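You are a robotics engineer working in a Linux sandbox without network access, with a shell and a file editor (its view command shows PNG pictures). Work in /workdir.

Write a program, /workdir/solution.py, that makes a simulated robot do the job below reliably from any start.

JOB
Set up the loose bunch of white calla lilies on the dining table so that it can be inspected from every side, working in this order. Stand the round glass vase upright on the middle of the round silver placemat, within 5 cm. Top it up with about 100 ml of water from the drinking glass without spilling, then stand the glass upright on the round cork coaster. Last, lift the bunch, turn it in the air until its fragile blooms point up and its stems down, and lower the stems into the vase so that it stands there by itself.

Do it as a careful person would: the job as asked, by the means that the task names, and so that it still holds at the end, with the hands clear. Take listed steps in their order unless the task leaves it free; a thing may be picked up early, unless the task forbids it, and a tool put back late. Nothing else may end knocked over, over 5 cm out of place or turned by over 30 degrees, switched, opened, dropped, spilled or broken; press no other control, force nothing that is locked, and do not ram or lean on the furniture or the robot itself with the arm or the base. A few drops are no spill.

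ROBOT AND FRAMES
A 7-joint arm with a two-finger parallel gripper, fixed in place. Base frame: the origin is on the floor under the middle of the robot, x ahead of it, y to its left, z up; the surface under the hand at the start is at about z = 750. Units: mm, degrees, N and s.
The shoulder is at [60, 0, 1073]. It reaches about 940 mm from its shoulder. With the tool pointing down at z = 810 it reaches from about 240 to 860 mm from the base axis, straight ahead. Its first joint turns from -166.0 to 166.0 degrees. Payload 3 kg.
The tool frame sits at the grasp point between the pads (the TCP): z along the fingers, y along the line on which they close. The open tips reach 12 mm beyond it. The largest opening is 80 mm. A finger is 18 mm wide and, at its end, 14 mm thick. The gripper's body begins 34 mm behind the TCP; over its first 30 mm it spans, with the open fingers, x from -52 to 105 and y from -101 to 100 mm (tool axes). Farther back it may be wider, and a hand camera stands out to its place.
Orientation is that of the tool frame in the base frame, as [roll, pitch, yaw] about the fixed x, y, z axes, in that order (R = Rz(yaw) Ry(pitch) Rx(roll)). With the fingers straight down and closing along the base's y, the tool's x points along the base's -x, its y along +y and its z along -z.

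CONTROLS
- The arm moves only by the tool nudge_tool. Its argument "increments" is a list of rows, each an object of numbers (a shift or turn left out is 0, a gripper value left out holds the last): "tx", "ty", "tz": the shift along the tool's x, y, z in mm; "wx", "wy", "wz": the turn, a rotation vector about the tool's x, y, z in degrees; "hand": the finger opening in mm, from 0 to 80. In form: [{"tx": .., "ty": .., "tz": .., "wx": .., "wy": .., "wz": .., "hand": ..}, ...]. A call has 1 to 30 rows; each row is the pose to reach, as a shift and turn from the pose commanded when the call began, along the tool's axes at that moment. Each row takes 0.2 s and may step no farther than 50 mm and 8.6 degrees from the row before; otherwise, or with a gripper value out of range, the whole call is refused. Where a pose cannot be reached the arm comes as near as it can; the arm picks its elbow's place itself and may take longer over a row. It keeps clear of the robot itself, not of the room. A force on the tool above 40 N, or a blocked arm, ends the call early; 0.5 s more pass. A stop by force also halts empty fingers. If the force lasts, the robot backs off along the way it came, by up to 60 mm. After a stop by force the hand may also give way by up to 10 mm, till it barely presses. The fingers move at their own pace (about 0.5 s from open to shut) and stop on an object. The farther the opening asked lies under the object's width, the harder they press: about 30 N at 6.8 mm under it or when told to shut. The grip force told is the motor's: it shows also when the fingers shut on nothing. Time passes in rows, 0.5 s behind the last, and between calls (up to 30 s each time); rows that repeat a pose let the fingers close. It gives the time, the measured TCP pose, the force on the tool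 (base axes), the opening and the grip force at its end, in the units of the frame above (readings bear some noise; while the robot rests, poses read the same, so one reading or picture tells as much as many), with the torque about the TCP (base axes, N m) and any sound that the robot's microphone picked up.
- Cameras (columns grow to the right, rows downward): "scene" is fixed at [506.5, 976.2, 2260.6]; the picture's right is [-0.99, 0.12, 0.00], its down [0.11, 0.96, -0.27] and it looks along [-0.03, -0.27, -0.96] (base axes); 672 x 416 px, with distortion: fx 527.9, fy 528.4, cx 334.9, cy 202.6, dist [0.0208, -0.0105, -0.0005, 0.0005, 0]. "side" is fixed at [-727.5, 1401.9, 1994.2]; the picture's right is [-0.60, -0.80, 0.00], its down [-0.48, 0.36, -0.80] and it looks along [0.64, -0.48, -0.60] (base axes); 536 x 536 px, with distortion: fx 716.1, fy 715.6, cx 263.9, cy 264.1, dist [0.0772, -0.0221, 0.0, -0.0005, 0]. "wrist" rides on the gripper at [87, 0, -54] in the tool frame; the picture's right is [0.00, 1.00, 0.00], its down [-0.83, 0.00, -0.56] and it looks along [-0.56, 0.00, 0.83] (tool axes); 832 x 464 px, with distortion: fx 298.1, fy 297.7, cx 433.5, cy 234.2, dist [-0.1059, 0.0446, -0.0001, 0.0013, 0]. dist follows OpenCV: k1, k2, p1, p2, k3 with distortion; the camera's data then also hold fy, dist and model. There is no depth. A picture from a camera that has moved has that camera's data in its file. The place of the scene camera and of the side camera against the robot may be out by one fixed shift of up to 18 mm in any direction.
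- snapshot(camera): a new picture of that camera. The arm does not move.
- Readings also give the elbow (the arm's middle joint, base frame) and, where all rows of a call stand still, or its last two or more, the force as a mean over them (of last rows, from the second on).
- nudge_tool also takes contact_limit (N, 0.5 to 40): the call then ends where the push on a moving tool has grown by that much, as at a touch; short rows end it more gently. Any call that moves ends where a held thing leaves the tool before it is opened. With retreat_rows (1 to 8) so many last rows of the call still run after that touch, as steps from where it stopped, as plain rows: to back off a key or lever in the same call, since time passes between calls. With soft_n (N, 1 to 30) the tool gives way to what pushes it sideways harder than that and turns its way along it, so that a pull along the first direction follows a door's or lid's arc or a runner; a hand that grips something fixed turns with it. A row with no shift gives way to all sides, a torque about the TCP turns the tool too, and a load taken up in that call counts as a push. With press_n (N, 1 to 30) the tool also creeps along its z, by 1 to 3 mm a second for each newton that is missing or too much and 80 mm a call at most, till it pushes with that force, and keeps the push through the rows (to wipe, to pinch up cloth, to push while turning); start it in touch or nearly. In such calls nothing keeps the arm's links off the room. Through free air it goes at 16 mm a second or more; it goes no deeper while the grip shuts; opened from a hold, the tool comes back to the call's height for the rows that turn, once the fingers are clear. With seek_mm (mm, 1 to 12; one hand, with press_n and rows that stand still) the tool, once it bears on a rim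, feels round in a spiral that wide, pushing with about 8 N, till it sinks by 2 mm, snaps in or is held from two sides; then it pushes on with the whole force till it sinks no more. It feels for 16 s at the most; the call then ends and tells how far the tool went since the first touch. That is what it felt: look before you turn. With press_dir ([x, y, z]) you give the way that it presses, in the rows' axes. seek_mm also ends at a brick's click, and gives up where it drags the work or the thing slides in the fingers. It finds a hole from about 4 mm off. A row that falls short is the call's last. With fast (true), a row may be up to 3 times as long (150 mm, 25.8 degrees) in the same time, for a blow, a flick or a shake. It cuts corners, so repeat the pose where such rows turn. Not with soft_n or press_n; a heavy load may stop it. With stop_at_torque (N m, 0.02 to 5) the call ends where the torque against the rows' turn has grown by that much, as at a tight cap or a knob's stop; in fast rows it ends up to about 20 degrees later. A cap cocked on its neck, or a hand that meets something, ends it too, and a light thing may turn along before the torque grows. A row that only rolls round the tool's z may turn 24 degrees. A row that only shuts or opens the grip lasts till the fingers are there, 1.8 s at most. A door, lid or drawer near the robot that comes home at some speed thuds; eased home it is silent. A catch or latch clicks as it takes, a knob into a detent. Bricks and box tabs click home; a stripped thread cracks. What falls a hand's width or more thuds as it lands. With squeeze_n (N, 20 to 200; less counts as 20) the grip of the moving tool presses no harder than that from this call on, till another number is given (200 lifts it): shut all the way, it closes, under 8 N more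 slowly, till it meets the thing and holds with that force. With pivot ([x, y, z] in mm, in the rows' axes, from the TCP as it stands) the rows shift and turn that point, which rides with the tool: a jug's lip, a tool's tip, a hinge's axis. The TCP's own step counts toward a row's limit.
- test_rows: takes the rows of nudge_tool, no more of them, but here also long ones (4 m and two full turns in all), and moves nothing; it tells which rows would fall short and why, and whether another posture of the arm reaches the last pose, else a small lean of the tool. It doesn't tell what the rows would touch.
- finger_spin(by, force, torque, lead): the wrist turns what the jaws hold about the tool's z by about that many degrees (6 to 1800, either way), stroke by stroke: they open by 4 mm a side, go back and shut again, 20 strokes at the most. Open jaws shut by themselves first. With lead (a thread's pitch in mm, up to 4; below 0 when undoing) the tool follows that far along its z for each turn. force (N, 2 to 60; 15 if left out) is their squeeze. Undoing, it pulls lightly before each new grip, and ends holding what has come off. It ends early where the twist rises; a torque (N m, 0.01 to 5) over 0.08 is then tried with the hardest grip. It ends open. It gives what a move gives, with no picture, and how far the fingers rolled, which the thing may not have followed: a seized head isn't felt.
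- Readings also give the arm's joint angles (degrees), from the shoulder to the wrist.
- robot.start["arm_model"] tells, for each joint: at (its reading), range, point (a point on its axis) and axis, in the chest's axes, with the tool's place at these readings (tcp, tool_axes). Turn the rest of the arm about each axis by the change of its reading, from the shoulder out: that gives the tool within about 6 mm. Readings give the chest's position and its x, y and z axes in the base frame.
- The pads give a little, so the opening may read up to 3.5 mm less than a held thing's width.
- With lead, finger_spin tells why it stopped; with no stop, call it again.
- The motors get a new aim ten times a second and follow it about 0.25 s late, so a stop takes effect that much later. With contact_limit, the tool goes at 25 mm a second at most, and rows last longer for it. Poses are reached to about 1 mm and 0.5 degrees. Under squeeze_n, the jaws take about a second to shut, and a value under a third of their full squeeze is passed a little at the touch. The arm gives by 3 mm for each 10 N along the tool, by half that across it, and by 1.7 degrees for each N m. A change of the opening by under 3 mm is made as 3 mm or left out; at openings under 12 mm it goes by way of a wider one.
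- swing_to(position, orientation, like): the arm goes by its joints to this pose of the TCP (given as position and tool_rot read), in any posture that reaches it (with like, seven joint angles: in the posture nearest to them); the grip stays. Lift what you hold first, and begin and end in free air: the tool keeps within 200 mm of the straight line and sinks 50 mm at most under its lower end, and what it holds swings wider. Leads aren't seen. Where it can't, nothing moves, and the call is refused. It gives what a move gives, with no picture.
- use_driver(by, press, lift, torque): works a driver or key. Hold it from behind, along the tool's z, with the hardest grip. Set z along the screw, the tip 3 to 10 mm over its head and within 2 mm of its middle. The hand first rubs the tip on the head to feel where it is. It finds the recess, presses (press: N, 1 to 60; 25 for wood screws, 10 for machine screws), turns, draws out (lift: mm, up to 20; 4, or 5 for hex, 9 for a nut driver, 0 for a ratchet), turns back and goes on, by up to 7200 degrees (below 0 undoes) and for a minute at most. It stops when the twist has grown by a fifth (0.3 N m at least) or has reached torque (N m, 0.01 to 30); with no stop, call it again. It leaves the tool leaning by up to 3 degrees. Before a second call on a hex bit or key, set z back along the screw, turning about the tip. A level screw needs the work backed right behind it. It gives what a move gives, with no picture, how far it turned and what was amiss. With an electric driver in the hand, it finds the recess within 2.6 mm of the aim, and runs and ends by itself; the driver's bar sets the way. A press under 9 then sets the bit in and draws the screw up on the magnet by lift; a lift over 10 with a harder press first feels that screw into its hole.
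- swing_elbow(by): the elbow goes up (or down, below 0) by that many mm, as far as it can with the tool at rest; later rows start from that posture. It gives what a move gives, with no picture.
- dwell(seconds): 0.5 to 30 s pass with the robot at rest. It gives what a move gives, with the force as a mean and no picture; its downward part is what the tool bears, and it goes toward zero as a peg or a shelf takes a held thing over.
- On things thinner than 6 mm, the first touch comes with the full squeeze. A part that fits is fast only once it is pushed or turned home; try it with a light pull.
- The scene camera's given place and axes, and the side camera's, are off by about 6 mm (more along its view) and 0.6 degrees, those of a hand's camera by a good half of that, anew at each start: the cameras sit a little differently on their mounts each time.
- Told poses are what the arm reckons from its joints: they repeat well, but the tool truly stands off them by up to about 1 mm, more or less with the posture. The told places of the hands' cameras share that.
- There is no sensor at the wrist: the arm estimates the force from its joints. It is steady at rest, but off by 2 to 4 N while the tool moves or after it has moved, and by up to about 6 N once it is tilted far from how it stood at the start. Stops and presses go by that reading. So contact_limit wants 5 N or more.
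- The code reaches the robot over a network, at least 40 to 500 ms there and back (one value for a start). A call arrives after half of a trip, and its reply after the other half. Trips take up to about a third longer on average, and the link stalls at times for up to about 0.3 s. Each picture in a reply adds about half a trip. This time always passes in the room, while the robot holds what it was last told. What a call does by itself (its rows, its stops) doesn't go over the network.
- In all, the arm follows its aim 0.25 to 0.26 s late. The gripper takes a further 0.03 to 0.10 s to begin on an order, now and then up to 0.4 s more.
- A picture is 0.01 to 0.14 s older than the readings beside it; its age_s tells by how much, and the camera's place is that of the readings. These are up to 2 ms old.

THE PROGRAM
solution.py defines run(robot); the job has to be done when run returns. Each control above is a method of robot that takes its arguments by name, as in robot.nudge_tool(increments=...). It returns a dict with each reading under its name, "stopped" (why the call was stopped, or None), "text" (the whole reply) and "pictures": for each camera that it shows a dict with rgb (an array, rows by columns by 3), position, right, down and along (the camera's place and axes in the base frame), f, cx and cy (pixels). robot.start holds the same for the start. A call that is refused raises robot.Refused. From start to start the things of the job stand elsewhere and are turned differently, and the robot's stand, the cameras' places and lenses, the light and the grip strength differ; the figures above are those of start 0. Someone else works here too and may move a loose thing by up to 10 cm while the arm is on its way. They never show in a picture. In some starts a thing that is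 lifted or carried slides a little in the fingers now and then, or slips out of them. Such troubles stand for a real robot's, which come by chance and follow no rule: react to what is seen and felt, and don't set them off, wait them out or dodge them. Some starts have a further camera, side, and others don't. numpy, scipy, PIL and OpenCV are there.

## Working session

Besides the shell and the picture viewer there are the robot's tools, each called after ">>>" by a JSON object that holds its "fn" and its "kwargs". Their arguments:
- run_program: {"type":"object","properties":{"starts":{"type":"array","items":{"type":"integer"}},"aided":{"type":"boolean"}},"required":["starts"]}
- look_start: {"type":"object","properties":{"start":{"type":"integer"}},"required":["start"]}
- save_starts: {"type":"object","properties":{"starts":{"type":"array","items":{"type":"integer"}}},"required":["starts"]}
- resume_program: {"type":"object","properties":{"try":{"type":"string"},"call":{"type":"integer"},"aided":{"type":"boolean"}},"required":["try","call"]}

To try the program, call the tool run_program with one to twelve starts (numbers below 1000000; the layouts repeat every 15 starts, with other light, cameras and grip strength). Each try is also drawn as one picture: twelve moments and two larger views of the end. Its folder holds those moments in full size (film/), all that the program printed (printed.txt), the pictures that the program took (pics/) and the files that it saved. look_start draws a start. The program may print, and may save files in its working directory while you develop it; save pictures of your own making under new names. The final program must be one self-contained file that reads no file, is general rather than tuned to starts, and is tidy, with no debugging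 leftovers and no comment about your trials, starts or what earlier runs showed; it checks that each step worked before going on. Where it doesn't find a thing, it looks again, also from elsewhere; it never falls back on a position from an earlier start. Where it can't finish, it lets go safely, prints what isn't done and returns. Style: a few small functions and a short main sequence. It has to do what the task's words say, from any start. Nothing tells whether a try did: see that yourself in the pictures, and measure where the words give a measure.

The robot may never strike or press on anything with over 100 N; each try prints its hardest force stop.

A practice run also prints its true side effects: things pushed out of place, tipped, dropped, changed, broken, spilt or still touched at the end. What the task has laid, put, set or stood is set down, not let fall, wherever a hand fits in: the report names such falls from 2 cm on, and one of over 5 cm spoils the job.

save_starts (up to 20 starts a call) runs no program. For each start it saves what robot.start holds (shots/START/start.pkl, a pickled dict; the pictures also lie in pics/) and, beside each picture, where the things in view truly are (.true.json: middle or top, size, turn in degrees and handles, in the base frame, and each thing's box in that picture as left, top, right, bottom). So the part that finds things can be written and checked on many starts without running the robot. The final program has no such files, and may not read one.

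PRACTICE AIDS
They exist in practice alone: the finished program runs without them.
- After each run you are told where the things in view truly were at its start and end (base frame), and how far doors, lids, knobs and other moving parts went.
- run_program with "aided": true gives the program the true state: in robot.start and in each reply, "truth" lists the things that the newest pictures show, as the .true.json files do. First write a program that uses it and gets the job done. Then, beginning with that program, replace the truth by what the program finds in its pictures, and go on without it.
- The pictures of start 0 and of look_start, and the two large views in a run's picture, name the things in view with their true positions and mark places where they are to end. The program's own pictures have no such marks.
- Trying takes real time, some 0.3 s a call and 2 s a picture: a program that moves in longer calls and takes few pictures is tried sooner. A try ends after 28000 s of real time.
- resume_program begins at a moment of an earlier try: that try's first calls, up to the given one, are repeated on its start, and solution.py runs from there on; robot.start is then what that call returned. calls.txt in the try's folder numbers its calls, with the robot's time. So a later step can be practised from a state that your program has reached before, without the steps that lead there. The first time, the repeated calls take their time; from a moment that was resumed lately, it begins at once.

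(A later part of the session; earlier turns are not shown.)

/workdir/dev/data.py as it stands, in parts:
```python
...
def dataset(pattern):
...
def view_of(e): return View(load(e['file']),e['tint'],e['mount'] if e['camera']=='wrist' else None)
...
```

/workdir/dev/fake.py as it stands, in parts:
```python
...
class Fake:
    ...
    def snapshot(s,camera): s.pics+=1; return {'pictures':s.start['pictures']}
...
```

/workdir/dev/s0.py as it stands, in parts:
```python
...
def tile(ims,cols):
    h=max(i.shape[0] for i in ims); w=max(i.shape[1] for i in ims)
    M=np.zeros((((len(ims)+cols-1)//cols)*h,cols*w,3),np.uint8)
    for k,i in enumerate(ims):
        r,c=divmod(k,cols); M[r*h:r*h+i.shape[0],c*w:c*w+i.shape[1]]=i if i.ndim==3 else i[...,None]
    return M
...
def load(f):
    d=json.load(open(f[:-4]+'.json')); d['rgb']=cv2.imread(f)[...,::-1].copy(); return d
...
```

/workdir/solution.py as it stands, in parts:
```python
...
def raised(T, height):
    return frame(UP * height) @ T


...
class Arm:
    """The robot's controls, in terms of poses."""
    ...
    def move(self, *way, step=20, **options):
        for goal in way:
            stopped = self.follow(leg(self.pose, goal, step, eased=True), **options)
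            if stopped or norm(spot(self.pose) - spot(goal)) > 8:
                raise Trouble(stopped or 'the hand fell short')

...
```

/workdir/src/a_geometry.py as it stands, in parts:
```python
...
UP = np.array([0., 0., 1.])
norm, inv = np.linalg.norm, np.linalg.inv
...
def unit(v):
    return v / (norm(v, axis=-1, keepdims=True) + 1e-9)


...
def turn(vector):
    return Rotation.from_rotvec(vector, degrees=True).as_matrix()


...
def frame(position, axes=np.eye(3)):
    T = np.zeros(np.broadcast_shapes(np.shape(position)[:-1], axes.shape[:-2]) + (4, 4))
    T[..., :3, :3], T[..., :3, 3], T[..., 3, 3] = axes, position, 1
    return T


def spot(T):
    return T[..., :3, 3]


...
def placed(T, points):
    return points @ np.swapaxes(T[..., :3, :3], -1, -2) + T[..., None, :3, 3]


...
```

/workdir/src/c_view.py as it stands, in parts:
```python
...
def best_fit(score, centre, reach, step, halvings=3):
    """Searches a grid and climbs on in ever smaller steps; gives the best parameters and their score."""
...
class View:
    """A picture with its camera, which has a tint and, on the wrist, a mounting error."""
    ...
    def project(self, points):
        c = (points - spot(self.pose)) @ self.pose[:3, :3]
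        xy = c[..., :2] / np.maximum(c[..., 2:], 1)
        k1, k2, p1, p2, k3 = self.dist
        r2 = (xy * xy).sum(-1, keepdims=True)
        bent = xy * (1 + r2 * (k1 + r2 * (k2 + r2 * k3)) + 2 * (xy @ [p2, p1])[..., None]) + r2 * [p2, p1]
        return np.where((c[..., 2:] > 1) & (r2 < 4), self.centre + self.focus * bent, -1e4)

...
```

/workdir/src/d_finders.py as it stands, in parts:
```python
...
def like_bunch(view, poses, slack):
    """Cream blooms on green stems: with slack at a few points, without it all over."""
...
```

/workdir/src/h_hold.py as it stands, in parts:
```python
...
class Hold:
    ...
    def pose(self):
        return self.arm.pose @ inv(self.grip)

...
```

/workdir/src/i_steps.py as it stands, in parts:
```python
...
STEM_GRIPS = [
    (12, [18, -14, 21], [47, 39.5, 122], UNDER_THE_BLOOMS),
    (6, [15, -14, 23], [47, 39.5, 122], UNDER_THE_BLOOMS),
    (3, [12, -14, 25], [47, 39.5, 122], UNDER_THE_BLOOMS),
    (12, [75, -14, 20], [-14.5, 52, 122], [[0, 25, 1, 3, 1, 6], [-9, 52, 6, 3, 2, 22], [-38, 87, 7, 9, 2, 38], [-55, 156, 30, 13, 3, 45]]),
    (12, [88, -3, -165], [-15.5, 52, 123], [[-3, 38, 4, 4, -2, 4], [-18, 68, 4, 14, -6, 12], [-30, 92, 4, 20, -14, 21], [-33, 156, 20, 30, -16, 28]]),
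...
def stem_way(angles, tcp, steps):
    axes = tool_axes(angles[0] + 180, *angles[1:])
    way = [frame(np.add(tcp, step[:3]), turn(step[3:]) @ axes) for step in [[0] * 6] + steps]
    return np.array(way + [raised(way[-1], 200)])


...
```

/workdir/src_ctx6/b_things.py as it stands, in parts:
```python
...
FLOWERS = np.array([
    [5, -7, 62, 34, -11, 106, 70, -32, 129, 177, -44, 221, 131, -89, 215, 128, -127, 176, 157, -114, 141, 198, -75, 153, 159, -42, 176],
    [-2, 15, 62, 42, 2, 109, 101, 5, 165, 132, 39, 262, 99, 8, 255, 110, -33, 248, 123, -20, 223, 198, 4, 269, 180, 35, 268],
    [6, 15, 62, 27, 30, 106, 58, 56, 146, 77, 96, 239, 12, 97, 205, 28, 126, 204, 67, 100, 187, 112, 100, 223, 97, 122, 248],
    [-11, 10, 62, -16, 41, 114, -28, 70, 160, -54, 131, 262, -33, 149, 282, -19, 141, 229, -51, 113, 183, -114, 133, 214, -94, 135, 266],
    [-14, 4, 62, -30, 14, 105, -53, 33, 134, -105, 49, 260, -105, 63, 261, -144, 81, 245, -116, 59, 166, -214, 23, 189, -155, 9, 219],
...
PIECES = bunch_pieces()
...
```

View /workdir/pics/tile.png

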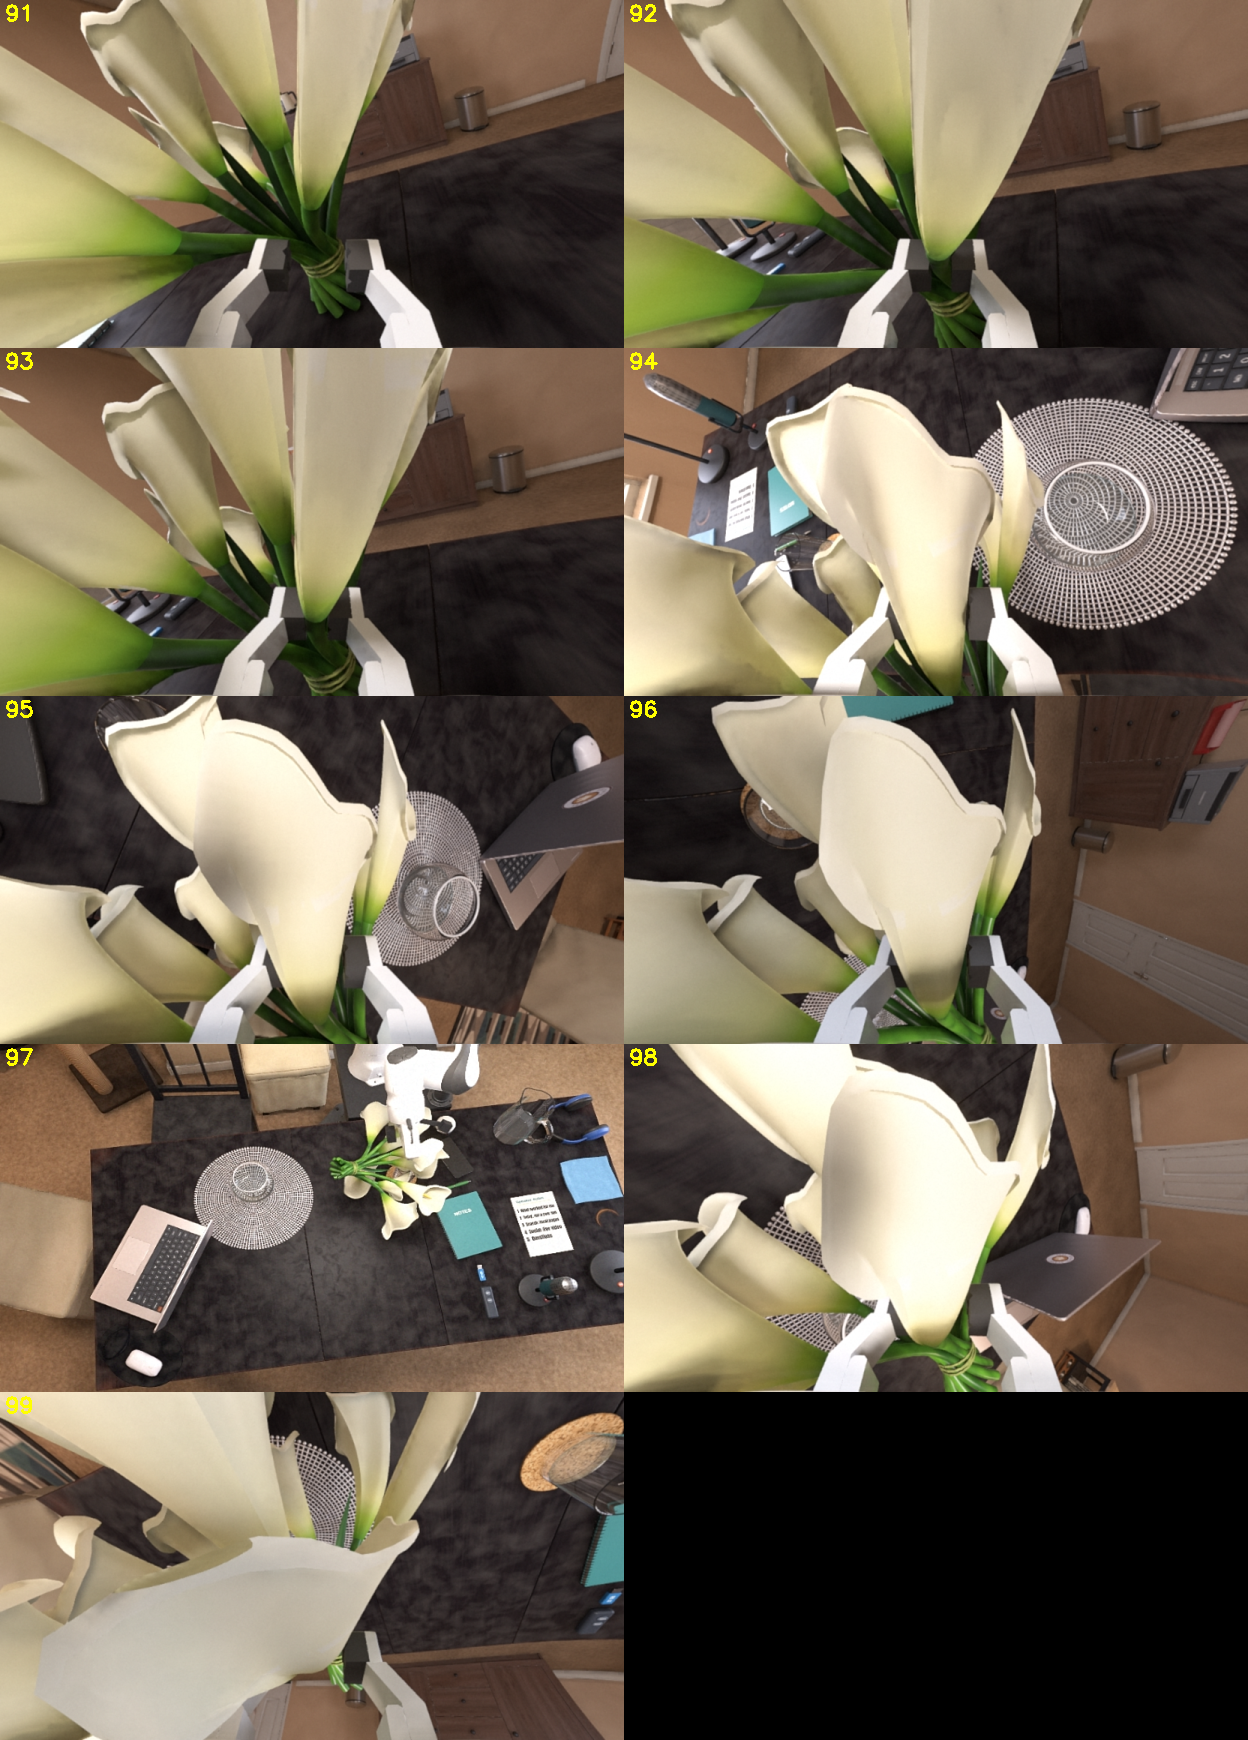

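```bash
cd /workdir; cp solution.py /tmp/sol_keep.py; cat > /tmp/probe.py <<'E'

def run(robot):
    s = robot.start
    print({k: s[k] for k in ('position', 'tool_rot', 'finger_gap', 'grip_force', 'force', 'moment', 'stopped')})
    for k in range(3):
        r = robot.snapshot(camera='wrist')
        print([t for t in r['truth'] if 'calla' in t['name']])
        s = robot.dwell(seconds=3)
        print({k: s[k] for k in ('position', 'finger_gap', 'grip_force', 'force', 'moment', 'stopped')})
    robot.snapshot(camera='scene')
E
cp /tmp/probe.py solution.py
```

```text
(no output)
```

>>> {"fn": "resume_program", "kwargs": {"try": "036_start22", "call": 229, "aided": true}}

```text
start 22: the program ran to its end; ended at 460 s after 7 calls; force stops 0; side effects: lilies is still touched; picture: runs/037_start22/film.png
truly, at the start (base frame, mm): glass vase middle [210.0, 500.0, 805.0], turned -90.0 degrees; round placemat middle [516.0, 484.0, 751.0], turned -90.0 degrees; drinking glass middle [58.0, 333.0, 805.0], turned -18.0 degrees; cork coaster middle [30.0, 477.0, 753.0], turned -11.0 degrees; calla lily bunch middle [299.0, 842.0, 903.0], turned -90.0 degrees; glass vase top [210.0, 500.0, 757.0], turned -90.0 degrees
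truly, at the end (base frame, mm): glass vase middle [511.0, 450.0, 806.0], turned -119.0 degrees; round placemat middle [516.0, 484.0, 751.0], turned -90.0 degrees; drinking glass middle [27.0, 478.0, 811.0], turned -25.0 degrees; cork coaster middle [30.0, 477.0, 753.0], turned -11.0 degrees; calla lily bunch middle [299.0, 821.0, 908.0], turned -93.0 degrees; glass vase top [511.0, 450.0, 759.0], turned -119.0 degrees; laptop lid middle [721.0, 755.0, 872.0], turned to 101.5 degrees (shut 0.0, open 105.0); escape key middle [706.0, 614.0, 766.0], slid to -0.0 (shut 0.0, open 2.0)
truly, parts that move: laptop lid turns from 0 (shut) to 105 (open) degrees: 101.5 at the start, 101.5 to 101.5 on the way, 101.5 at the end; escape key slides from 0 (shut) to 2 (open) mm: -0 at the start, -0 to -0 on the way, -0 at the end; grave key slides from 0 (shut) to 2 (open) mm: -0 at the start, -0 to -0 on the way, -0 at the end; dim key slides from 0 (shut) to 2 (open) mm: -0 at the start, -0 to -0 on the way, -0 at the end; dial turns from 0 (shut) to 355 (open) degrees: 0 at the start, 0 to 0 on the way, 0 at the end; 1 key slides from 0 (shut) to 2 (open) mm: -0 at the start, -0 to -0 on the way, -0 at the end; tab key slides from 0 (shut) to 2 (open) mm: -0 at the start, -0 to -0 on the way, -0 at the end; bright key slides from 0 (shut) to 2 (open) mm: -0 at the start, -0 to -0 on the way, -0 at the end
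{'position': [340.4, 784.4, 963.5], 'tool_rot': [-51.7, -62.2, -19.2], 'finger_gap': 13.4, 'grip_force': 27.9, 'force': [-0.5, -0.3, -8.9], 'moment': [0.41, -0.11, 0.0], 'stopped': None}
[{'name': 'calla lily bunch', 'centre': [299.0, 821.0, 908.0], 'size': [415.0, 293.0, 311.0], 'yaw': -93.0, 'tilt': 50, 'foot_top_z': [614.0, 1202.0]}]
{'position': [340.1, 784.6, 963.4], 'finger_gap': 13.4, 'grip_force': 28.4, 'force': [-0.9, -0.4, -9.1], 'moment': [0.41, -0.05, -0.06], 'stopped': None}
[{'name': 'calla lily bunch', 'centre': [299.0, 821.0, 908.0], 'size': [415.0, 293.0, 311.0], 'yaw': -93.0, 'tilt': 50, 'foot_top_z': [614.0, 1202.0]}]
{'position': [340.1, 784.6, 963.4], 'finger_gap': 13.4, 'grip_force': 27.9, 'force': [-0.9, -0.3, -9.1], 'moment': [0.42, -0.05, -0.06], 'stopped': None}
[{'name': 'calla lily bunch', 'centre': [299.0, 821.0, 908.0], 'size': [415.0, 293.0, 311.0], 'yaw': -93.0, 'tilt': 50, 'foot_top_z': [614.0, 1202.0]}]
{'position': [340.1, 784.6, 963.4], 'finger_gap': 13.4, 'grip_force': 28.3, 'force': [-0.8, -0.3, -9.1], 'moment': [0.4, -0.06, -0.05], 'stopped': None}
```

```bash
cd /workdir; cp /tmp/sol_keep.py solution.py; ls runs/037_start22/pics runs/037_start22/film; cat dev/pics.py
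```

```text
runs/037_start22/film:
00_0s.png
01_25s.png
02_49s.png
03_74s.png
04_98s.png
05_127s.png
06_155s.png
07_200s.png
08_252s.png
09_317s.png
10_394s.png
11_460s.png

runs/037_start22/pics:
272_wrist.json
272_wrist.png
274_wrist.json
274_wrist.png
276_wrist.json
276_wrist.png
278_scene.json
278_scene.png
import sys,glob,cv2,numpy as np,os
run=sys.argv[1]; ks=[int(k) for k in sys.argv[2].split(',')]; cols=int(sys.argv[3]) if len(sys.argv)>3 else 2; sc=float(sys.argv[4]) if len(sys.argv)>4 else .75
F=sorted(g for g in glob.glob('/workdir/runs/'+run+'/pics/*.png') if not os.path.basename(g).startswith('000'))
ims=[]
for k in ks:
    im=cv2.imread(F[k-1]); im=cv2.resize(im,(int(832*sc),int(464*sc)),interpolation=cv2.INTER_AREA); cv2.putText(im,str(k),(5,20),0,.7,(0,255,255),2); ims.append(im)
while len(ims)%cols: ims.append(0*ims[0])
cv2.imwrite('/workdir/pics/tile.png',np.vstack([np.hstack(ims[i:i+cols]) for i in range(0,len(ims),cols)]))
```

View /workdir/runs/037_start22/film.png

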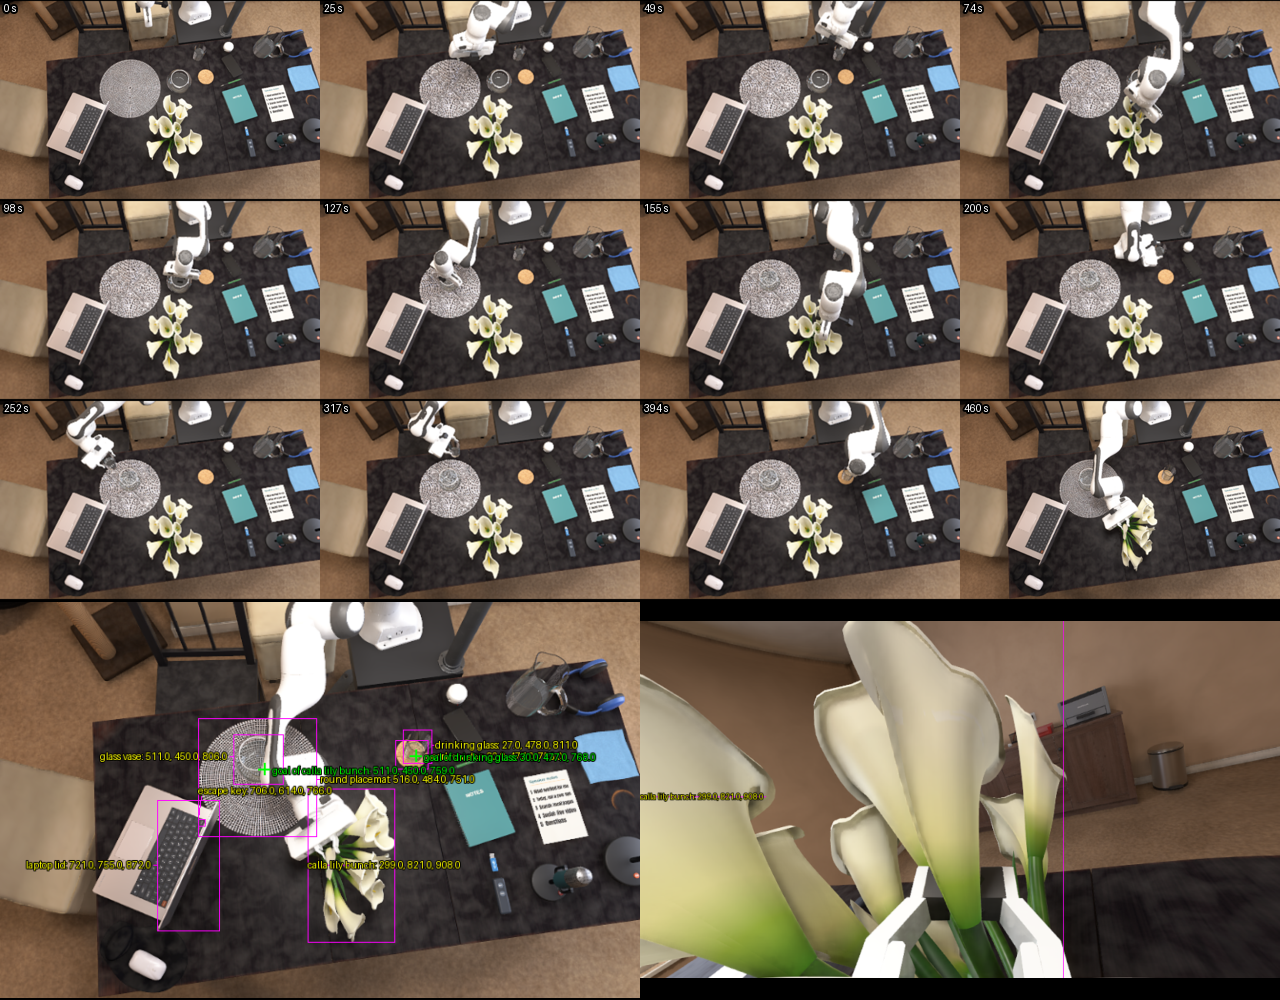

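```bash
cd /workdir; cat dev/slips.py; python3 dev/slips.py '036_*' | cut -c1-260; ls runs | tr '\n' ' '
```

```text
import sys,re,glob
for f in sorted(sum([glob.glob('/workdir/runs/'+p+'/trace.txt') for p in sys.argv[1:]],[])):
    out=[]; last=None
    for l in open(f):
        m=re.match(r'\s+held (\w+) t (\d+) call (\d+) pic (\d+) \[(.*?)\] swing \[(.*?)\] tilt ([\d.]+) low (\S+) N (\S+)(.*)',l)
        if m:
            v=[float(x) for x in m[5].split()+m[6].split()]
            if not last or last[0]!=m[1]: out.append('\n  %s t%s N%.0f:'%(m[1],m[2],float(m[9]))); last=m[1],v
            elif max(abs(a-b) for a,b in zip(v,last[1]))>3.2:
                out.append('[t%s p%s x%.0f z%.0f sw%.0f tilt%.0f low%s%s]'%(m[2],m[4],v[0],v[2],v[4],float(m[7]),m[8],re.sub(r'\s+',' ',m[10]).replace('| true','|').replace('.','').replace('[ ','[') if 'v' in sys.argv else '')); last=m[1],v
        elif re.match('STOP|MOVED',l): out.append(re.sub(r'stopped in.*po ','',re.sub(r'\s+',' ',l))[:90])
        elif 'put_down' in l: out.append('down '+re.sub(r'\s+',' ',re.search(r'off (\[.*?\])',l)[1]))
        elif 'in vase' in l: out.append(l.split(']')[-1].strip())
    print(f.split('/')[3],' '.join(out))
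036_start18 
  vase t42 N0: down [ 0.5 -0.3 0.8] 
  glass t103 N38: down [-0.3 -0.2 -0.9] 
  bunch t262 N38: down [-0. -0. -0.7] lean 1
036_start22 
  vase t107 N0: down [0.2 0.4 0.7] 
  glass t192 N28: [t195 p33 x-6 z84 sw-4 tilt4 low0] [t233 p45 x-6 z86 sw0 tilt4 low27] [t252 p51 x-5 z84 sw-4 tilt2 low63] [t261 p54 x-4 z84 sw-1 tilt22 low118] [t304 p61 x-7 z86 sw3 tilt0 low29] down [0. 0.3 0.5] 
  bunch t437 N28: [t440 p93 x47 z122 sw-12 tilt11 low10] MOVED vase [ 29. -12. 0.] in bunch t 480.2 tcp [ 354. 457. 1062.] from [513.0, 449.0, 806. STOP bunch 486.9 the force on the tool passed its limit at 40 N (the readings are from aft
036_start23 
  vase t57 N0: down [0.3 0.5 0.5] 
  glass t129 N35: [t226 p47 x-4 z56 sw-3 tilt4 low28] [t237 p51 x-6 z52 sw-8 tilt4 low31] down [ 0.1 0.2 -0.6] 
  bunch t324 N35: [t343 p70 x47 z122 sw-8 tilt6 low131] [t362 p75 x47 z122 sw-11 tilt6 low71] STOP bunch 371.1 [628. 425. 888.] [3.0, 7.2, -5.4]  STOP bunch 373.6 stopped in row 7: the force on the tool changed by as much as was asked;  down [1.8 0.6 4.3] lean
036_start25 
  vase t51 N0: down [-0.6 -0.2 0.5] 
  glass t117 N23: [t182 p46 x-6 z61 sw-5 tilt2 low94] down [ 0.5 0.3 -1. ] 
  bunch t276 N22: [t278 p77 x47 z122 sw-7 tilt5 low16] down [ 0.7 -1.1 1.3] lean 1
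036_start27 
  vase t44 N0: down [-0.2 0.6 0.7] 
  glass t123 N40: [t126 p23 x-5 z86 sw-2 tilt2 low-0] [t180 p42 x-6 z86 sw3 tilt71 low134] [t201 p46 x-8 z87 sw7 tilt3 low31] [t206 p48 x-6 z86 sw4 tilt4 low28] down [ 0.5 0.1 -0.3] 
  bunch t306 N40: down [0. 0.2 0.1] [t379 p89 x-14 z122 sw7 tilt8 low140] [t386 p91 x-14 z122 sw3 tilt5 low138] [t392 p93 x-14 z122 sw7 tilt6 low72] [t394 p94 x-14 z122 sw5 tilt0 low31] STOP bunch 398.2 [698. 439. 885.] [1.4, 6.0, 0.3]  down [0.1 0.4 3.6] lean
036_start42 
  vase t94 N0: down [ 0.2 -0.1 0.6] 
  glass t173 N42: down [ 0.2 0.5 -0.6] 
  bunch t384 N42: [t406 p86 x-16 z123 sw4 tilt2 low138] [t411 p87 x-16 z123 sw-0 tilt3 low143] down [ 0.1 0. -0.8] lean 0
002_start0 003_start12 003_start14 004_start12 004_start5 005_start8 006_start12 007_start5 008_start12 009_start8 010_start7 011_start7 012_start5 013_start5 014_start1 015_start1 016_start1 017_start5 018_start1 019_start1 020_start1 021_start0 021_start12 021_start14 021_start5 022_start0 023_start0 024_start0 025_start0 026_start0 027_start0 028_start0 029_start1 029_start10 029_start12 029_start13 029_start14 029_start2 030_start12 031_start0 032_start16 032_start20 032_start27 032_start29 034_start11 034_start3 034_start4 034_start6 034_start9 035_start11 035_start15 035_start17 035_start18 035_start19 035_start21 035_start3 035_start9 036_start18 036_start22 036_start23 036_start25 036_start27 036_start42 037_start22 
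```

```bash
cd /workdir; grep -v "locate\|refine" runs/036_start27/trace.txt | tail -42 | cut -c1-200
```

```text
  best_of 3.4 cpu 1
   held glass t 231 call 140 pic 59 [-5.4 -0.6 86.3] swing [-0.   3.1 -0. ] tilt 0.1 low 27 N 39.4 | true 2 27.0 err [ 0. -0. -1.]
   held glass t 233 call 142 pic 60 [-6.  -0.6 86.5] swing [-0.   2.7 -0. ] tilt 0.1 low 29 N 39.3 | true 2 29.0 err [-0.  0. -1.]
   held glass t 236 call 144 pic 61 [-5.7 -0.7 85.9] swing [-0.   3.5 -0. ] tilt 0.4 low 29 N 39.9 | true 1 29.0 err [ 0. -0. -1.]
   held glass t 238 call 146 pic 62 [-6.3 -0.6 86.4] swing [-0.   3.5 -0. ] tilt 0.1 low 30 N 40.0 | true 2 29.0 err [ 0. -0. -0.]
   held glass t 241 call 148 pic 63 [-6.3  0.  85.9] swing [-0.   3.5 -0. ] tilt 0.2 low 30 N 39.8 | true 1 30.0 err [ 0.  1. -1.]
glass put_down t 245.0 az 75 off [ 0.5  0.1 -0.3] [-3.4, -0.5, 4.8]
survey t 265.7 pic 66 ma 0,4 co -2,7 va 2,5 gl 1,3 cpu 1
survey t 272.1 pic 68 bu 0,2 -0° cpu 1
travel t 286.7 best 4.2 az -0 grip [-16.  52. 123.] [  56.   28.   22.   88.  -55.  119. -185.]
  again pic 69 bu 0,1 0°
  again pic 70 bu 0,1 0°
  again pic 71 bu 0,-0 0°
  again pic 72 bu 0,3 1°
  again pic 73 bu 0,3 2°
   held bunch t 306 call 187 pic 74 [-15.5  52.  123. ] swing [-1.5  0.7 -0.7] tilt 0.9 low -0 N 40.2 | true 0 -3.0 err [ 0.  3. -0.]
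  best_of 0.0 cpu 1
bunch put_down t 308.8 az 3 off [0.  0.2 0.1] [2.3, 6.8, 3.0]
survey t 328.6 pic 76 ma 0,-4 co -2,2 va -0,0 gl -1,-0 cpu 1
survey t 335.0 pic 78 bu -1,-1 -0° cpu 1
travel t 345.8 best 1.8 az -0 grip [-14.  52. 122.] [110.  43. -45.  89. -44. 115. -40.]
  again pic 79 bu -1,-0 -0°
  again pic 80 bu -2,2 0°
  again pic 81 bu -3,4 -0°
  again pic 82 bu -3,5 -1°
  again pic 83 bu -3,4 -1°
   held bunch t 364 call 222 pic 84 [-14.5  52.  122. ] swing [ 0.8 -0.8 -1.5] tilt 1.6 low -1 N 40.7 | true 0 -3.0 err [-1.  4. -1.]
  best_of 2.4 cpu 1
   held bunch t 368 call 224 pic 85 [-14.5  52.  122. ] swing [ 0.8 -1.5 -1.5] tilt 0.6 low 20 N 39.7 | true 1 15.0 err [-1.  4. -1.]
   held bunch t 370 call 226 pic 86 [-14.5  52.  122. ] swing [ 0.8 -1.5 -1.5] tilt 0.2 low 79 N 40.1 | true 1 74.0 err [-1.  4. -0.]
   held bunch t 373 call 228 pic 87 [-14.5  52.  122. ] swing [ 0.8 -1.5 -1.5] tilt 0.2 low 137 N 39.9 | true 1 131.0 err [-1.  4. -1.]
   held bunch t 376 call 230 pic 88 [-14.5  52.  122. ] swing [ 0.7  0.8 -0.8] tilt 2.5 low 139 N 39.9 | true 1 131.0 err [-3.  4.  1.]
   held bunch t 379 call 232 pic 89 [-14.5  52.  122. ] swing [-3.7  6.7 -9.8] tilt 8.2 low 140 N 39.8 | true 1 132.0 err [-8.  2.  3.]
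   held bunch t 383 call 234 pic 90 [-14.5  52.  122. ] swing [-4.4  5.1 -8.4] tilt 2.4 low 138 N 40.2 | true 9 100.0 err [-7. -3.  2.]
   held bunch t 386 call 236 pic 91 [-14.5  52.  122. ] swing [-4.5  2.6 -4. ] tilt 4.7 low 138 N 40.1 | true 7 108.0 err [-5. -6.  0.]
   held bunch t 389 call 238 pic 92 [-14.5  52.  122. ] swing [-4.4  1.9 -4.8] tilt 1.2 low 102 N 40.1 | true 1 94.0 err [-5. -6.  1.]
   held bunch t 392 call 240 pic 93 [-14.5  52.  122. ] swing [-2.3  7.4 -7.5] tilt 6.1 low 72 N 40.3 | true 3 55.0 err [-8. -4.  5.]
   held bunch t 394 call 242 pic 94 [-14.5  52.  122. ] swing [ 1.5  5.3 -6.6] tilt 0.1 low 31 N 39.8 | true 8 -8.0 err [-7. -0.  4.]
STOP bunch 398.2 stopped in row 14: the force on the tool changed by as much as was asked; the commanded po [698. 439. 885.] [1.4, 6.0, 0.3]
bunch put_down t 398.2 az 79 off [0.1 0.4 3.6] [1.4, 6.0, 0.3]
in vase True [727. 456. 759.] lean 24
survey t 427.4 pic 98 ma -2,-4 co -2,1 gl 1,-0 cpu 1
```

```bash
cd /workdir; cat dev/data.py; sed -n 1,40p dev/m5.py
```

```text
exec(open('/workdir/dev/s0.py').read())
import sys,time
NAMES = {'mat': 'round placemat', 'coaster': 'cork coaster', 'vase': 'glass vase', 'glass': 'drinking glass', 'bunch': 'calla lily bunch'}
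def dataset(pattern):
    out=[]
    for f in sorted(sum([glob.glob('/workdir/runs/'+p) for p in pattern.split()],[])):
        c='/tmp/cache2_'+os.path.basename(f)+'.pkl'
        if not os.path.exists(c):
            L=pickle.load(open(f+'/log.pkl','rb')); F=sorted(g for g in glob.glob(f+'/pics/*.png') if not os.path.basename(g).startswith('000'))
            if len(L)!=len(F): print('skip',f); continue
            m=np.median([mount_error(load(g)) for g,e in [(g,e) for g,e in zip(F,L) if e['camera']=='wrist' and e['gap']>79][:5]],0); tint={}
            for g,e in zip(F,L):
                if e['camera'] not in tint: tint[e['camera']]=tint_of(load(g))
                e.update(file=g,mount=m,tint=tint[e['camera']],run=os.path.basename(f),tool=frame(e['p'],Rotation.from_euler('xyz',e['rot'],degrees=True).as_matrix()))
            pickle.dump(L,open(c,'wb'))
        out+=pickle.load(open(c,'rb'))
    return out
def view_of(e): return View(load(e['file']),e['tint'],e['mount'] if e['camera']=='wrist' else None)
def shot(i):
    S=pickle.load(open(f'/workdir/shots/{i}/start.pkl','rb')); T={}
    for c in ('scene','side','wrist'):
        f=f'/workdir/shots/{i}/pics/000_{c}.true.json'
        for t in json.load(open(f))['things'] if os.path.exists(f) else ():
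            if 'centre' in t: T[t['name']]=t
    P={k:frame(np.r_[T[n]['centre'][:2],TABLE],spin(2,T[n]['yaw'])) for k,n in NAMES.items()}; P['bunch']=P['bunch']@frame([13,-1,0])
    return S,P
def err(A,B):
    d=spot(A)-spot(B); return '%.0f,%.0f'%(d[0],d[1])
exec(open('/workdir/dev/m4.py').read().rsplit("if __name__",1)[0])
G0=stem_way(*STEM_GRIPS[0][1:])[0]
for run in sys.argv[1].split():
    L=dataset(run); g=g2=gc=G0; marks=None; print(run)
    for k,e in enumerate(L):
        if e['tag']=='bunch' and e['camera']=='wrist' and 7<e['gap']<11.5:
            v=view_of(e)
            if marks is None: marks=marks2=landmarks(v,e['tool']@inv(g))
            g,s=track_fit(v,e['tool'],g,marks); n,s2=track_fit(v,e['tool'],g2,marks2); gc,sc=colour_fit(v,e['tool'],gc,3)
            if norm(turn_of((inv(n)@g2)[:3,:3]))>1.5: g2=n; marks2=landmarks(v,e['tool']@inv(g2))
            f=lambda g:'%5.1f %5.1f %5.1f'%tuple(turn_of((inv(g)@G0)[:3,:3]))
            print('  ',k+1,'fixed %.2f'%s,f(g),'%.0f'%(inv(g)@G0)[0,3],'| chained %.2f'%s2,f(n),'%.0f'%norm(spot(n)-spot(G0)),'| colour %.2f'%sc,f(gc))
```

```bash
cd /workdir; cat dev/s0.py; export OMP_NUM_THREADS=1 OPENBLAS_NUM_THREADS=1; cat > dev/n1.py <<'E'
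exec(open('/workdir/dev/data.py').read())
L=dataset('036_start22'); G0=stem_way(*STEM_GRIPS[0][1:])[0]
e0=L[91]
def show(v,pose):
    im=v.rgb.copy()
    for piece in placed(pose,PIECES):
        uv=v.project(piece)
        if uv.min()>-5000: cv2.polylines(im,[cv2.convexHull(np.int32(uv))],True,(255,0,255),1)
    return im[...,::-1]
stem=unit(FLOWERS[2,2]-FLOWERS[2,1])
V=[(view_of(L[k]),L[k]['tool']) for k in (91,92)]
V.append((View(load('/workdir/runs/037_start22/pics/272_wrist.png'),e0['tint'],e0['mount']),frame([340.4, 784.4, 963.5],Rotation.from_euler('xyz',[-51.7, -62.2, -19.2],degrees=True).as_matrix())))
ims=[]
for v,tool in V:
    def grips(p): return frame(p[:,3:4]*stem)@G0@frame(0*UP,turn(p[:,:3]))
    t=time.time()
    p,s=best_fit(lambda p: like_bunch(v,tool@inv(grips(p)),0),[0,20,0,15],[0,45,0,25],[4,5,4,5],2)
    g=grips(p[None])[0]; pose=tool@inv(g)
    print(p,s,time.time()-t,'tilt',np.degrees(np.arccos(pose[2,2])),placed(pose,np.array([[-13,1,153]])),spot(pose))
    def grips5(q): return g@frame(np.c_[q[:,3],0*q[:,3],q[:,4]],turn(q[:,:3]))
    q,s=best_fit(lambda p: like_bunch(v,tool@inv(grips5(p)),0),[0]*5,0,[3,3,3,3,3],2)
    g=grips5(q[None])[0]; pose=tool@inv(g)
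    print('  ',q,s,time.time()-t,'tilt',np.degrees(np.arccos(pose[2,2])),placed(pose,np.array([[-13,1,153]])),spot(pose),spot(g))
    ims.append(show(v,pose))
cv2.imwrite('/workdir/pics/tile.png',np.vstack(ims))
E
python3 dev/n1.py
```

```text
import glob
for f in sorted(glob.glob('/workdir/src/[a-y]_*.py')): exec(open(f).read())
warnings.simplefilter('ignore')
D=np.load('/workdir/dev/D3.npy').astype('f'); org=np.array([-300,-250,-60.])
def sdf(P): return ndimage.map_coordinates(D,((P-org)/2).reshape(-1,3).T,order=1,mode='nearest').reshape(P.shape[:-1])
def tile(ims,cols):
    h=max(i.shape[0] for i in ims); w=max(i.shape[1] for i in ims)
    M=np.zeros((((len(ims)+cols-1)//cols)*h,cols*w,3),np.uint8)
    for k,i in enumerate(ims):
        r,c=divmod(k,cols); M[r*h:r*h+i.shape[0],c*w:c*w+i.shape[1]]=i if i.ndim==3 else i[...,None]
    return M
import json,pickle,os
def load(f):
    d=json.load(open(f[:-4]+'.json')); d['rgb']=cv2.imread(f)[...,::-1].copy(); return d
def run_views(folder):
    L=pickle.load(open(folder+'/log.pkl','rb')); F=sorted(f for f in glob.glob(folder+'/pics/*.png') if not os.path.basename(f).startswith('000'))
    assert len(L)==len(F),(len(L),len(F))
    P=[load(f) for f in F]; errs=[mount_error(p) for p,e in zip(P,L) if e['camera']=='wrist' and e['gap']>79][:5]; m=np.median(errs,0)
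    for f,p,e in zip(F,P,L):
        e['file']=f; e['view']=View(p,m if e['camera']=='wrist' else (0,0,0)); e['tool']=frame(e['p'],Rotation.from_euler('xyz',e['rot'],degrees=True).as_matrix()); e['picture']=p
    return L
def true_of(e,name):
    t=e['truth'][name]; T=frame(np.r_[t['centre'][:2],TABLE if name not in('vase','glass') else t['foot_top_z'][0]],spin(2,t['yaw']))
    return T@frame([13,-1,0]) if name=='bunch' else T
def draw(im,view,P,col,closed=False,s=1):
    uv=view.project(P)*s
    if (uv>-3000).all(): cv2.polylines(im,[np.int32(uv*8)],closed,col,1,cv2.LINE_AA,3)
[-3.    1.25  0.   -3.75] 0.9511757734530938 0.3047158718109131 tilt 1.0897495221244766 [[296.12905712 836.06008668 905.12363279]] [298.30371527 824.51059206 752.01948511]
   [ 1.5   0.75  0.   -1.5   3.75] 0.9541631687216426 0.9753150939941406 tilt 1.271238719498271 [[298.80662422 833.89966887 904.32311038]] [301.02109989 818.94671401 751.5143893 ] [ 41.2509553   36.2414296  118.92429146]
[-5.    6.25  2.   15.  ] 0.8669703490208465 0.2927815914154053 tilt 4.72525659991187 [[285.67918101 847.44170214 905.29957238]] [294.56374884 825.57480528 753.56986772]
   [ 0.75  0.75  0.   -1.5   4.5 ] 0.8612649477397704 0.9442389011383057 tilt 5.557812084380201 [[287.86992508 843.62880591 904.38939489]] [297.04086834 819.1336279  753.07885311] [ 50.67174414  44.86078709 132.6275134 ]
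[-1.   46.25 21.   26.25] 0.8066710994966194 0.5850856304168701 tilt 46.19500854296332 [[291.7059891  837.08188366 907.987694  ]] [378.93316095 759.10488253 808.53917573]
   [ 1.5   4.5   1.5  -9.    9.75] 0.8409686784844235 1.3371257781982422 tilt 50.914579074883655 [[300.82632677 822.98123875 908.23733727]] [392.43761252 738.00785938 818.98546265] [ 49.77869583  46.88837101 145.14874246]
```

View /workdir/pics/tile.png

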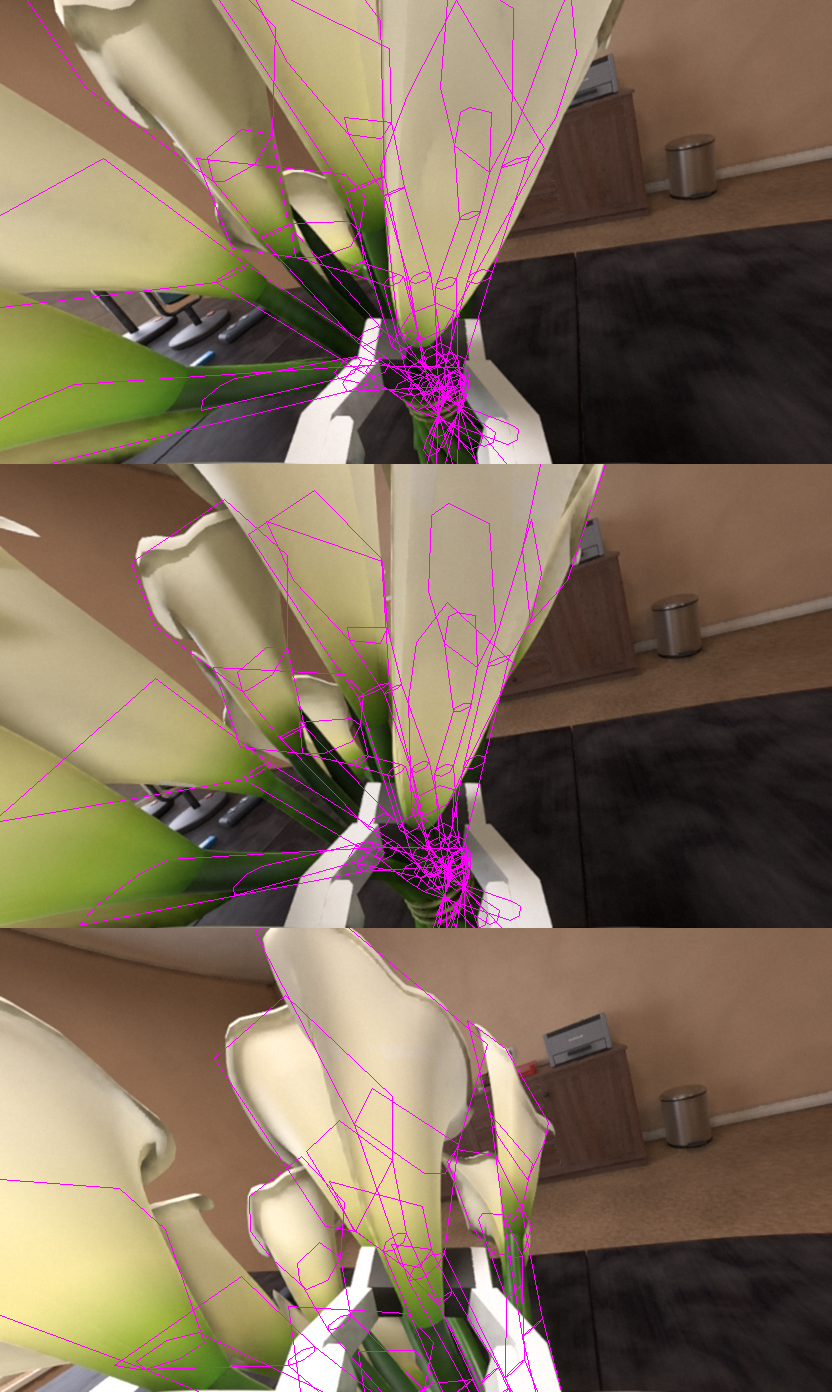

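```bash
cd /workdir; cat > /tmp/probe.py <<'E'

def run(robot):
    warnings.simplefilter('ignore')
    arm = Arm(robot)
    def tell(tag):
        r = robot.snapshot(camera='wrist'); t = [t for t in r['truth'] if 'calla' in t['name']][0]; s = arm.state
        print(tag, s['time'], s['position'], s['finger_gap'], s['grip_force'], s['force'], s['moment'], t['centre'], t['tilt'], t['yaw'])
    tell('start')
    for k in range(7):
        arm.move(raised(arm.pose, 10), step=8); tell('up')
E
cat src/[a-y]_*.py /tmp/probe.py > solution.py
```

```text
(no output)
```

>>> {"fn": "resume_program", "kwargs": {"try": "036_start22", "call": 227, "aided": true}}

```text
start 22: the program ran to its end; ended at 457 s after 15 calls; force stops 0; side effects: lilies is still touched; picture: runs/038_start22/film.png
truly, at the start (base frame, mm): glass vase middle [210.0, 500.0, 805.0], turned -90.0 degrees; round placemat middle [516.0, 484.0, 751.0], turned -90.0 degrees; drinking glass middle [58.0, 333.0, 805.0], turned -18.0 degrees; cork coaster middle [30.0, 477.0, 753.0], turned -11.0 degrees; calla lily bunch middle [299.0, 842.0, 903.0], turned -90.0 degrees; glass vase top [210.0, 500.0, 757.0], turned -90.0 degrees
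truly, at the end (base frame, mm): glass vase middle [511.0, 450.0, 806.0], turned -119.0 degrees; round placemat middle [516.0, 484.0, 751.0], turned -90.0 degrees; drinking glass middle [27.0, 478.0, 811.0], turned -25.0 degrees; cork coaster middle [30.0, 477.0, 753.0], turned -11.0 degrees; calla lily bunch middle [298.0, 821.0, 912.0], turned -98.0 degrees; glass vase top [511.0, 450.0, 759.0], turned -119.0 degrees; laptop lid middle [721.0, 755.0, 872.0], turned to 101.5 degrees (shut 0.0, open 105.0)
truly, parts that move: laptop lid turns from 0 (shut) to 105 (open) degrees: 101.5 at the start, 101.5 to 101.5 on the way, 101.5 at the end; escape key slides from 0 (shut) to 2 (open) mm: -0 at the start, -0 to -0 on the way, -0 at the end; grave key slides from 0 (shut) to 2 (open) mm: -0 at the start, -0 to -0 on the way, -0 at the end; dim key slides from 0 (shut) to 2 (open) mm: -0 at the start, -0 to -0 on the way, -0 at the end; dial turns from 0 (shut) to 355 (open) degrees: 0 at the start, 0 to 0 on the way, 0 at the end; 1 key slides from 0 (shut) to 2 (open) mm: -0 at the start, -0 to -0 on the way, -0 at the end; tab key slides from 0 (shut) to 2 (open) mm: -0 at the start, -0 to -0 on the way, -0 at the end; bright key slides from 0 (shut) to 2 (open) mm: -0 at the start, -0 to -0 on the way, -0 at the end
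start 440.3 [336.6, 781.8, 891.5] 9.5 27.9 [-1.3, 0.8, -4.1] [0.38, 0.02, -0.13] [287.0, 841.0, 903.0] 8 -85.0
up 442.6 [337.1, 781.4, 902.1] 9.5 28.4 [0.2, 0.4, -7.7] [0.39, -0.12, -0.04] [286.0, 840.0, 912.0] 9 -85.0
up 444.7 [336.6, 781.5, 912.8] 13.2 23.8 [-0.1, 0.0, -7.3] [0.68, -0.32, -0.16] [295.0, 822.0, 866.0] 49 -95.0
up 446.9 [336.7, 781.8, 922.7] 11.2 28.1 [0.5, -0.8, -8.0] [0.59, -0.2, 0.11] [298.0, 820.0, 873.0] 52 -98.0
up 449.1 [336.3, 781.6, 931.6] 11.2 28.1 [2.2, -1.0, -7.4] [0.34, -0.11, 0.29] [297.0, 820.0, 882.0] 52 -98.0
up 451.2 [336.8, 781.3, 942.4] 11.2 28.1 [-0.8, 0.2, -6.1] [0.26, -0.07, -0.09] [298.0, 820.0, 892.0] 52 -98.0
up 453.4 [337.2, 781.1, 952.1] 11.2 28.1 [0.1, 0.8, -9.5] [0.49, 0.1, 0.06] [298.0, 820.0, 902.0] 52 -98.0
up 455.5 [337.1, 782.3, 962.6] 11.2 28.3 [-1.0, -0.1, -8.2] [0.49, -0.02, -0.08] [298.0, 821.0, 912.0] 52 -98.0
```

```bash
cd /workdir; for f in runs/03[2456]_*/trace.txt; do echo "$(basename $(dirname $f)) | $(grep 'held bunch' $f | tail -1 | cut -c15-200 | sed 's/  */ /g') | $(grep 'in vase' $f | tail -1| sed 's/  */ /g')"; done
```

```text
032_start16 | pic 93 0.86 tcp in thing [ 42.4 39.8 122.3] dip -21.3 tilt 3.6 low 35 | true 3 17.0 err  | in vase True [555. 514. 759.] lean 0
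032_start20 | pic 90 0.92 tcp in thing [ 36.8 33.9 119.4] dip -19.6 tilt 1.6 low 37 | true 0 31.0 err  | in vase True [ 454. -483. 759.] lean 2
032_start27 |  | 
032_start29 | pic 98 0.76 tcp in thing [ 34.1 32.9 121.8] dip -20.5 tilt 3.4 low 34 | true 2 26.0 err  | in vase True [476. 466. 759.] lean 0
034_start11 | pic 98 0.94 tcp in thing [ 42.4 42. 118.7] dip -46.7 tilt 29.9 low 86 | 
034_start3 | pic 110 0.81 tcp in thing [ 34.5 32.3 124. ] dip -22.4 tilt 4.7 low 37 | in vase True [610. 443. 759.] lean 2
034_start4 | pic 96 0.93 tcp in thing [ 37.3 32.5 116.4] dip -16.3 tilt 2.2 low 35 | in vase True [522. 460. 759.] lean 0
034_start6 | pic 96 0.88 tcp in thing [ 33.7 30.5 117.5] dip -16.8 tilt 2.0 low 32 | in vase True [578. 463. 759.] lean 1
034_start9 |  | 
035_start11 | t 278 call 200 pic 80 [ 47. 39.5 122. ] swing [ 3.7 5.2 -1.1] tilt 4.3 low 35 N 20.8 | true 5 13.0 err [1. 0. 0.] | in vase True [623. 465. 759.] lean 2
035_start15 | t 373 call 221 pic 91 [ 47. 39.5 122. ] swing [ 3. -1.5 0. ] tilt 0.9 low 30 N 42.6 | true 1 27.0 err [ 2. -0. -1.] | in vase True [618. 463. 759.] lean 0
035_start17 | t 384 call 234 pic 96 [ 47. 39.5 122. ] swing [ 6.7 -6. 0.9] tilt 1.7 low 33 N 21.3 | true 3 16.0 err [ 1. -1. 1.] | in vase True [534. 460. 759.] lean 1
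035_start18 | t 296 call 205 pic 85 [ 47. 39.5 122. ] swing [6.1 6.7 0.6] tilt 8.1 low 43 N 37.7 | true 7 12.0 err [ 2. -1. 1.] | in vase True [634. 470. 759.] lean 2
035_start19 | t 318 call 210 pic 86 [ 47. 39.5 122. ] swing [ 3.8 -0.8 1.5] tilt 0.6 low 32 N 36.2 | true 0 28.0 err [-0. -1. 1.] | in vase True [537. 459. 759.] lean 2
035_start21 | t 284 call 205 pic 81 [ 47. 39.5 122. ] swing [ 2.3 0. -0. ] tilt 0.9 low 31 N 45.0 | true 1 25.0 err [1. 1. 1.] | in vase True [576. 464. 759.] lean 0
035_start3 | t 299 call 204 pic 83 [ 47. 39.5 122. ] swing [ 3. 2.2 -0. ] tilt 0.7 low 31 N 43.1 | true 3 13.0 err [ 3. -0. 3.] | in vase True [624. 452. 759.] lean 2
035_start9 | t 331 call 205 pic 83 [ 47. 39.5 122. ] swing [ 5.3 -1.5 1.5] tilt 0.2 low 31 N 24.3 | true 1 24.0 err [ 1. -0. 2.] | in vase True [585. 459. 759.] lean 0
036_start18 | t 292 call 202 pic 83 [ 47. 39.5 122. ] swing [ 3. -1.5 1.5] tilt 0.4 low 31 N 38.0 | true 0 28.0 err [ 1. -0. 1.] | in vase True [612. 453. 759.] lean 1
036_start22 | t 440 call 228 pic 93 [ 47. 39.5 122. ] swing [ 4.5 -12. -3.5] tilt 10.6 low 10 N 28.0 | true 8 -34.0 err [3. 0. 6.] | 
036_start23 | t 366 call 190 pic 76 [ 47. 39.5 122. ] swing [ 4.5 -12. 0.3] tilt 6.5 low 35 N 35.4 | true 7 2.0 err [-2. 3. 2.] | in vase True [575. 443. 759.] lean 2
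036_start25 | t 305 call 213 pic 86 [ 47. 39.5 122. ] swing [ 6. -6.7 -0.6] tilt 2.8 low 33 N 23.0 | true 2 19.0 err [-2. -2. -0.] | in vase True [ 448. -466. 759.] lean 1
036_start27 | t 394 call 242 pic 94 [-14.5 52. 122. ] swing [ 1.5 5.3 -6.6] tilt 0.1 low 31 N 39.8 | true 8 -8.0 err [-7. -0. 4.] | in vase True [727. 456. 759.] lean 24
036_start42 | t 420 call 224 pic 90 [-15.5 52. 123. ] swing [ 1.4 -0.1 0.3] tilt 0.4 low 31 N 41.7 | true 0 28.0 err [-2. -2. -1.] | in vase True [755. 436. 759.] lean 0
```

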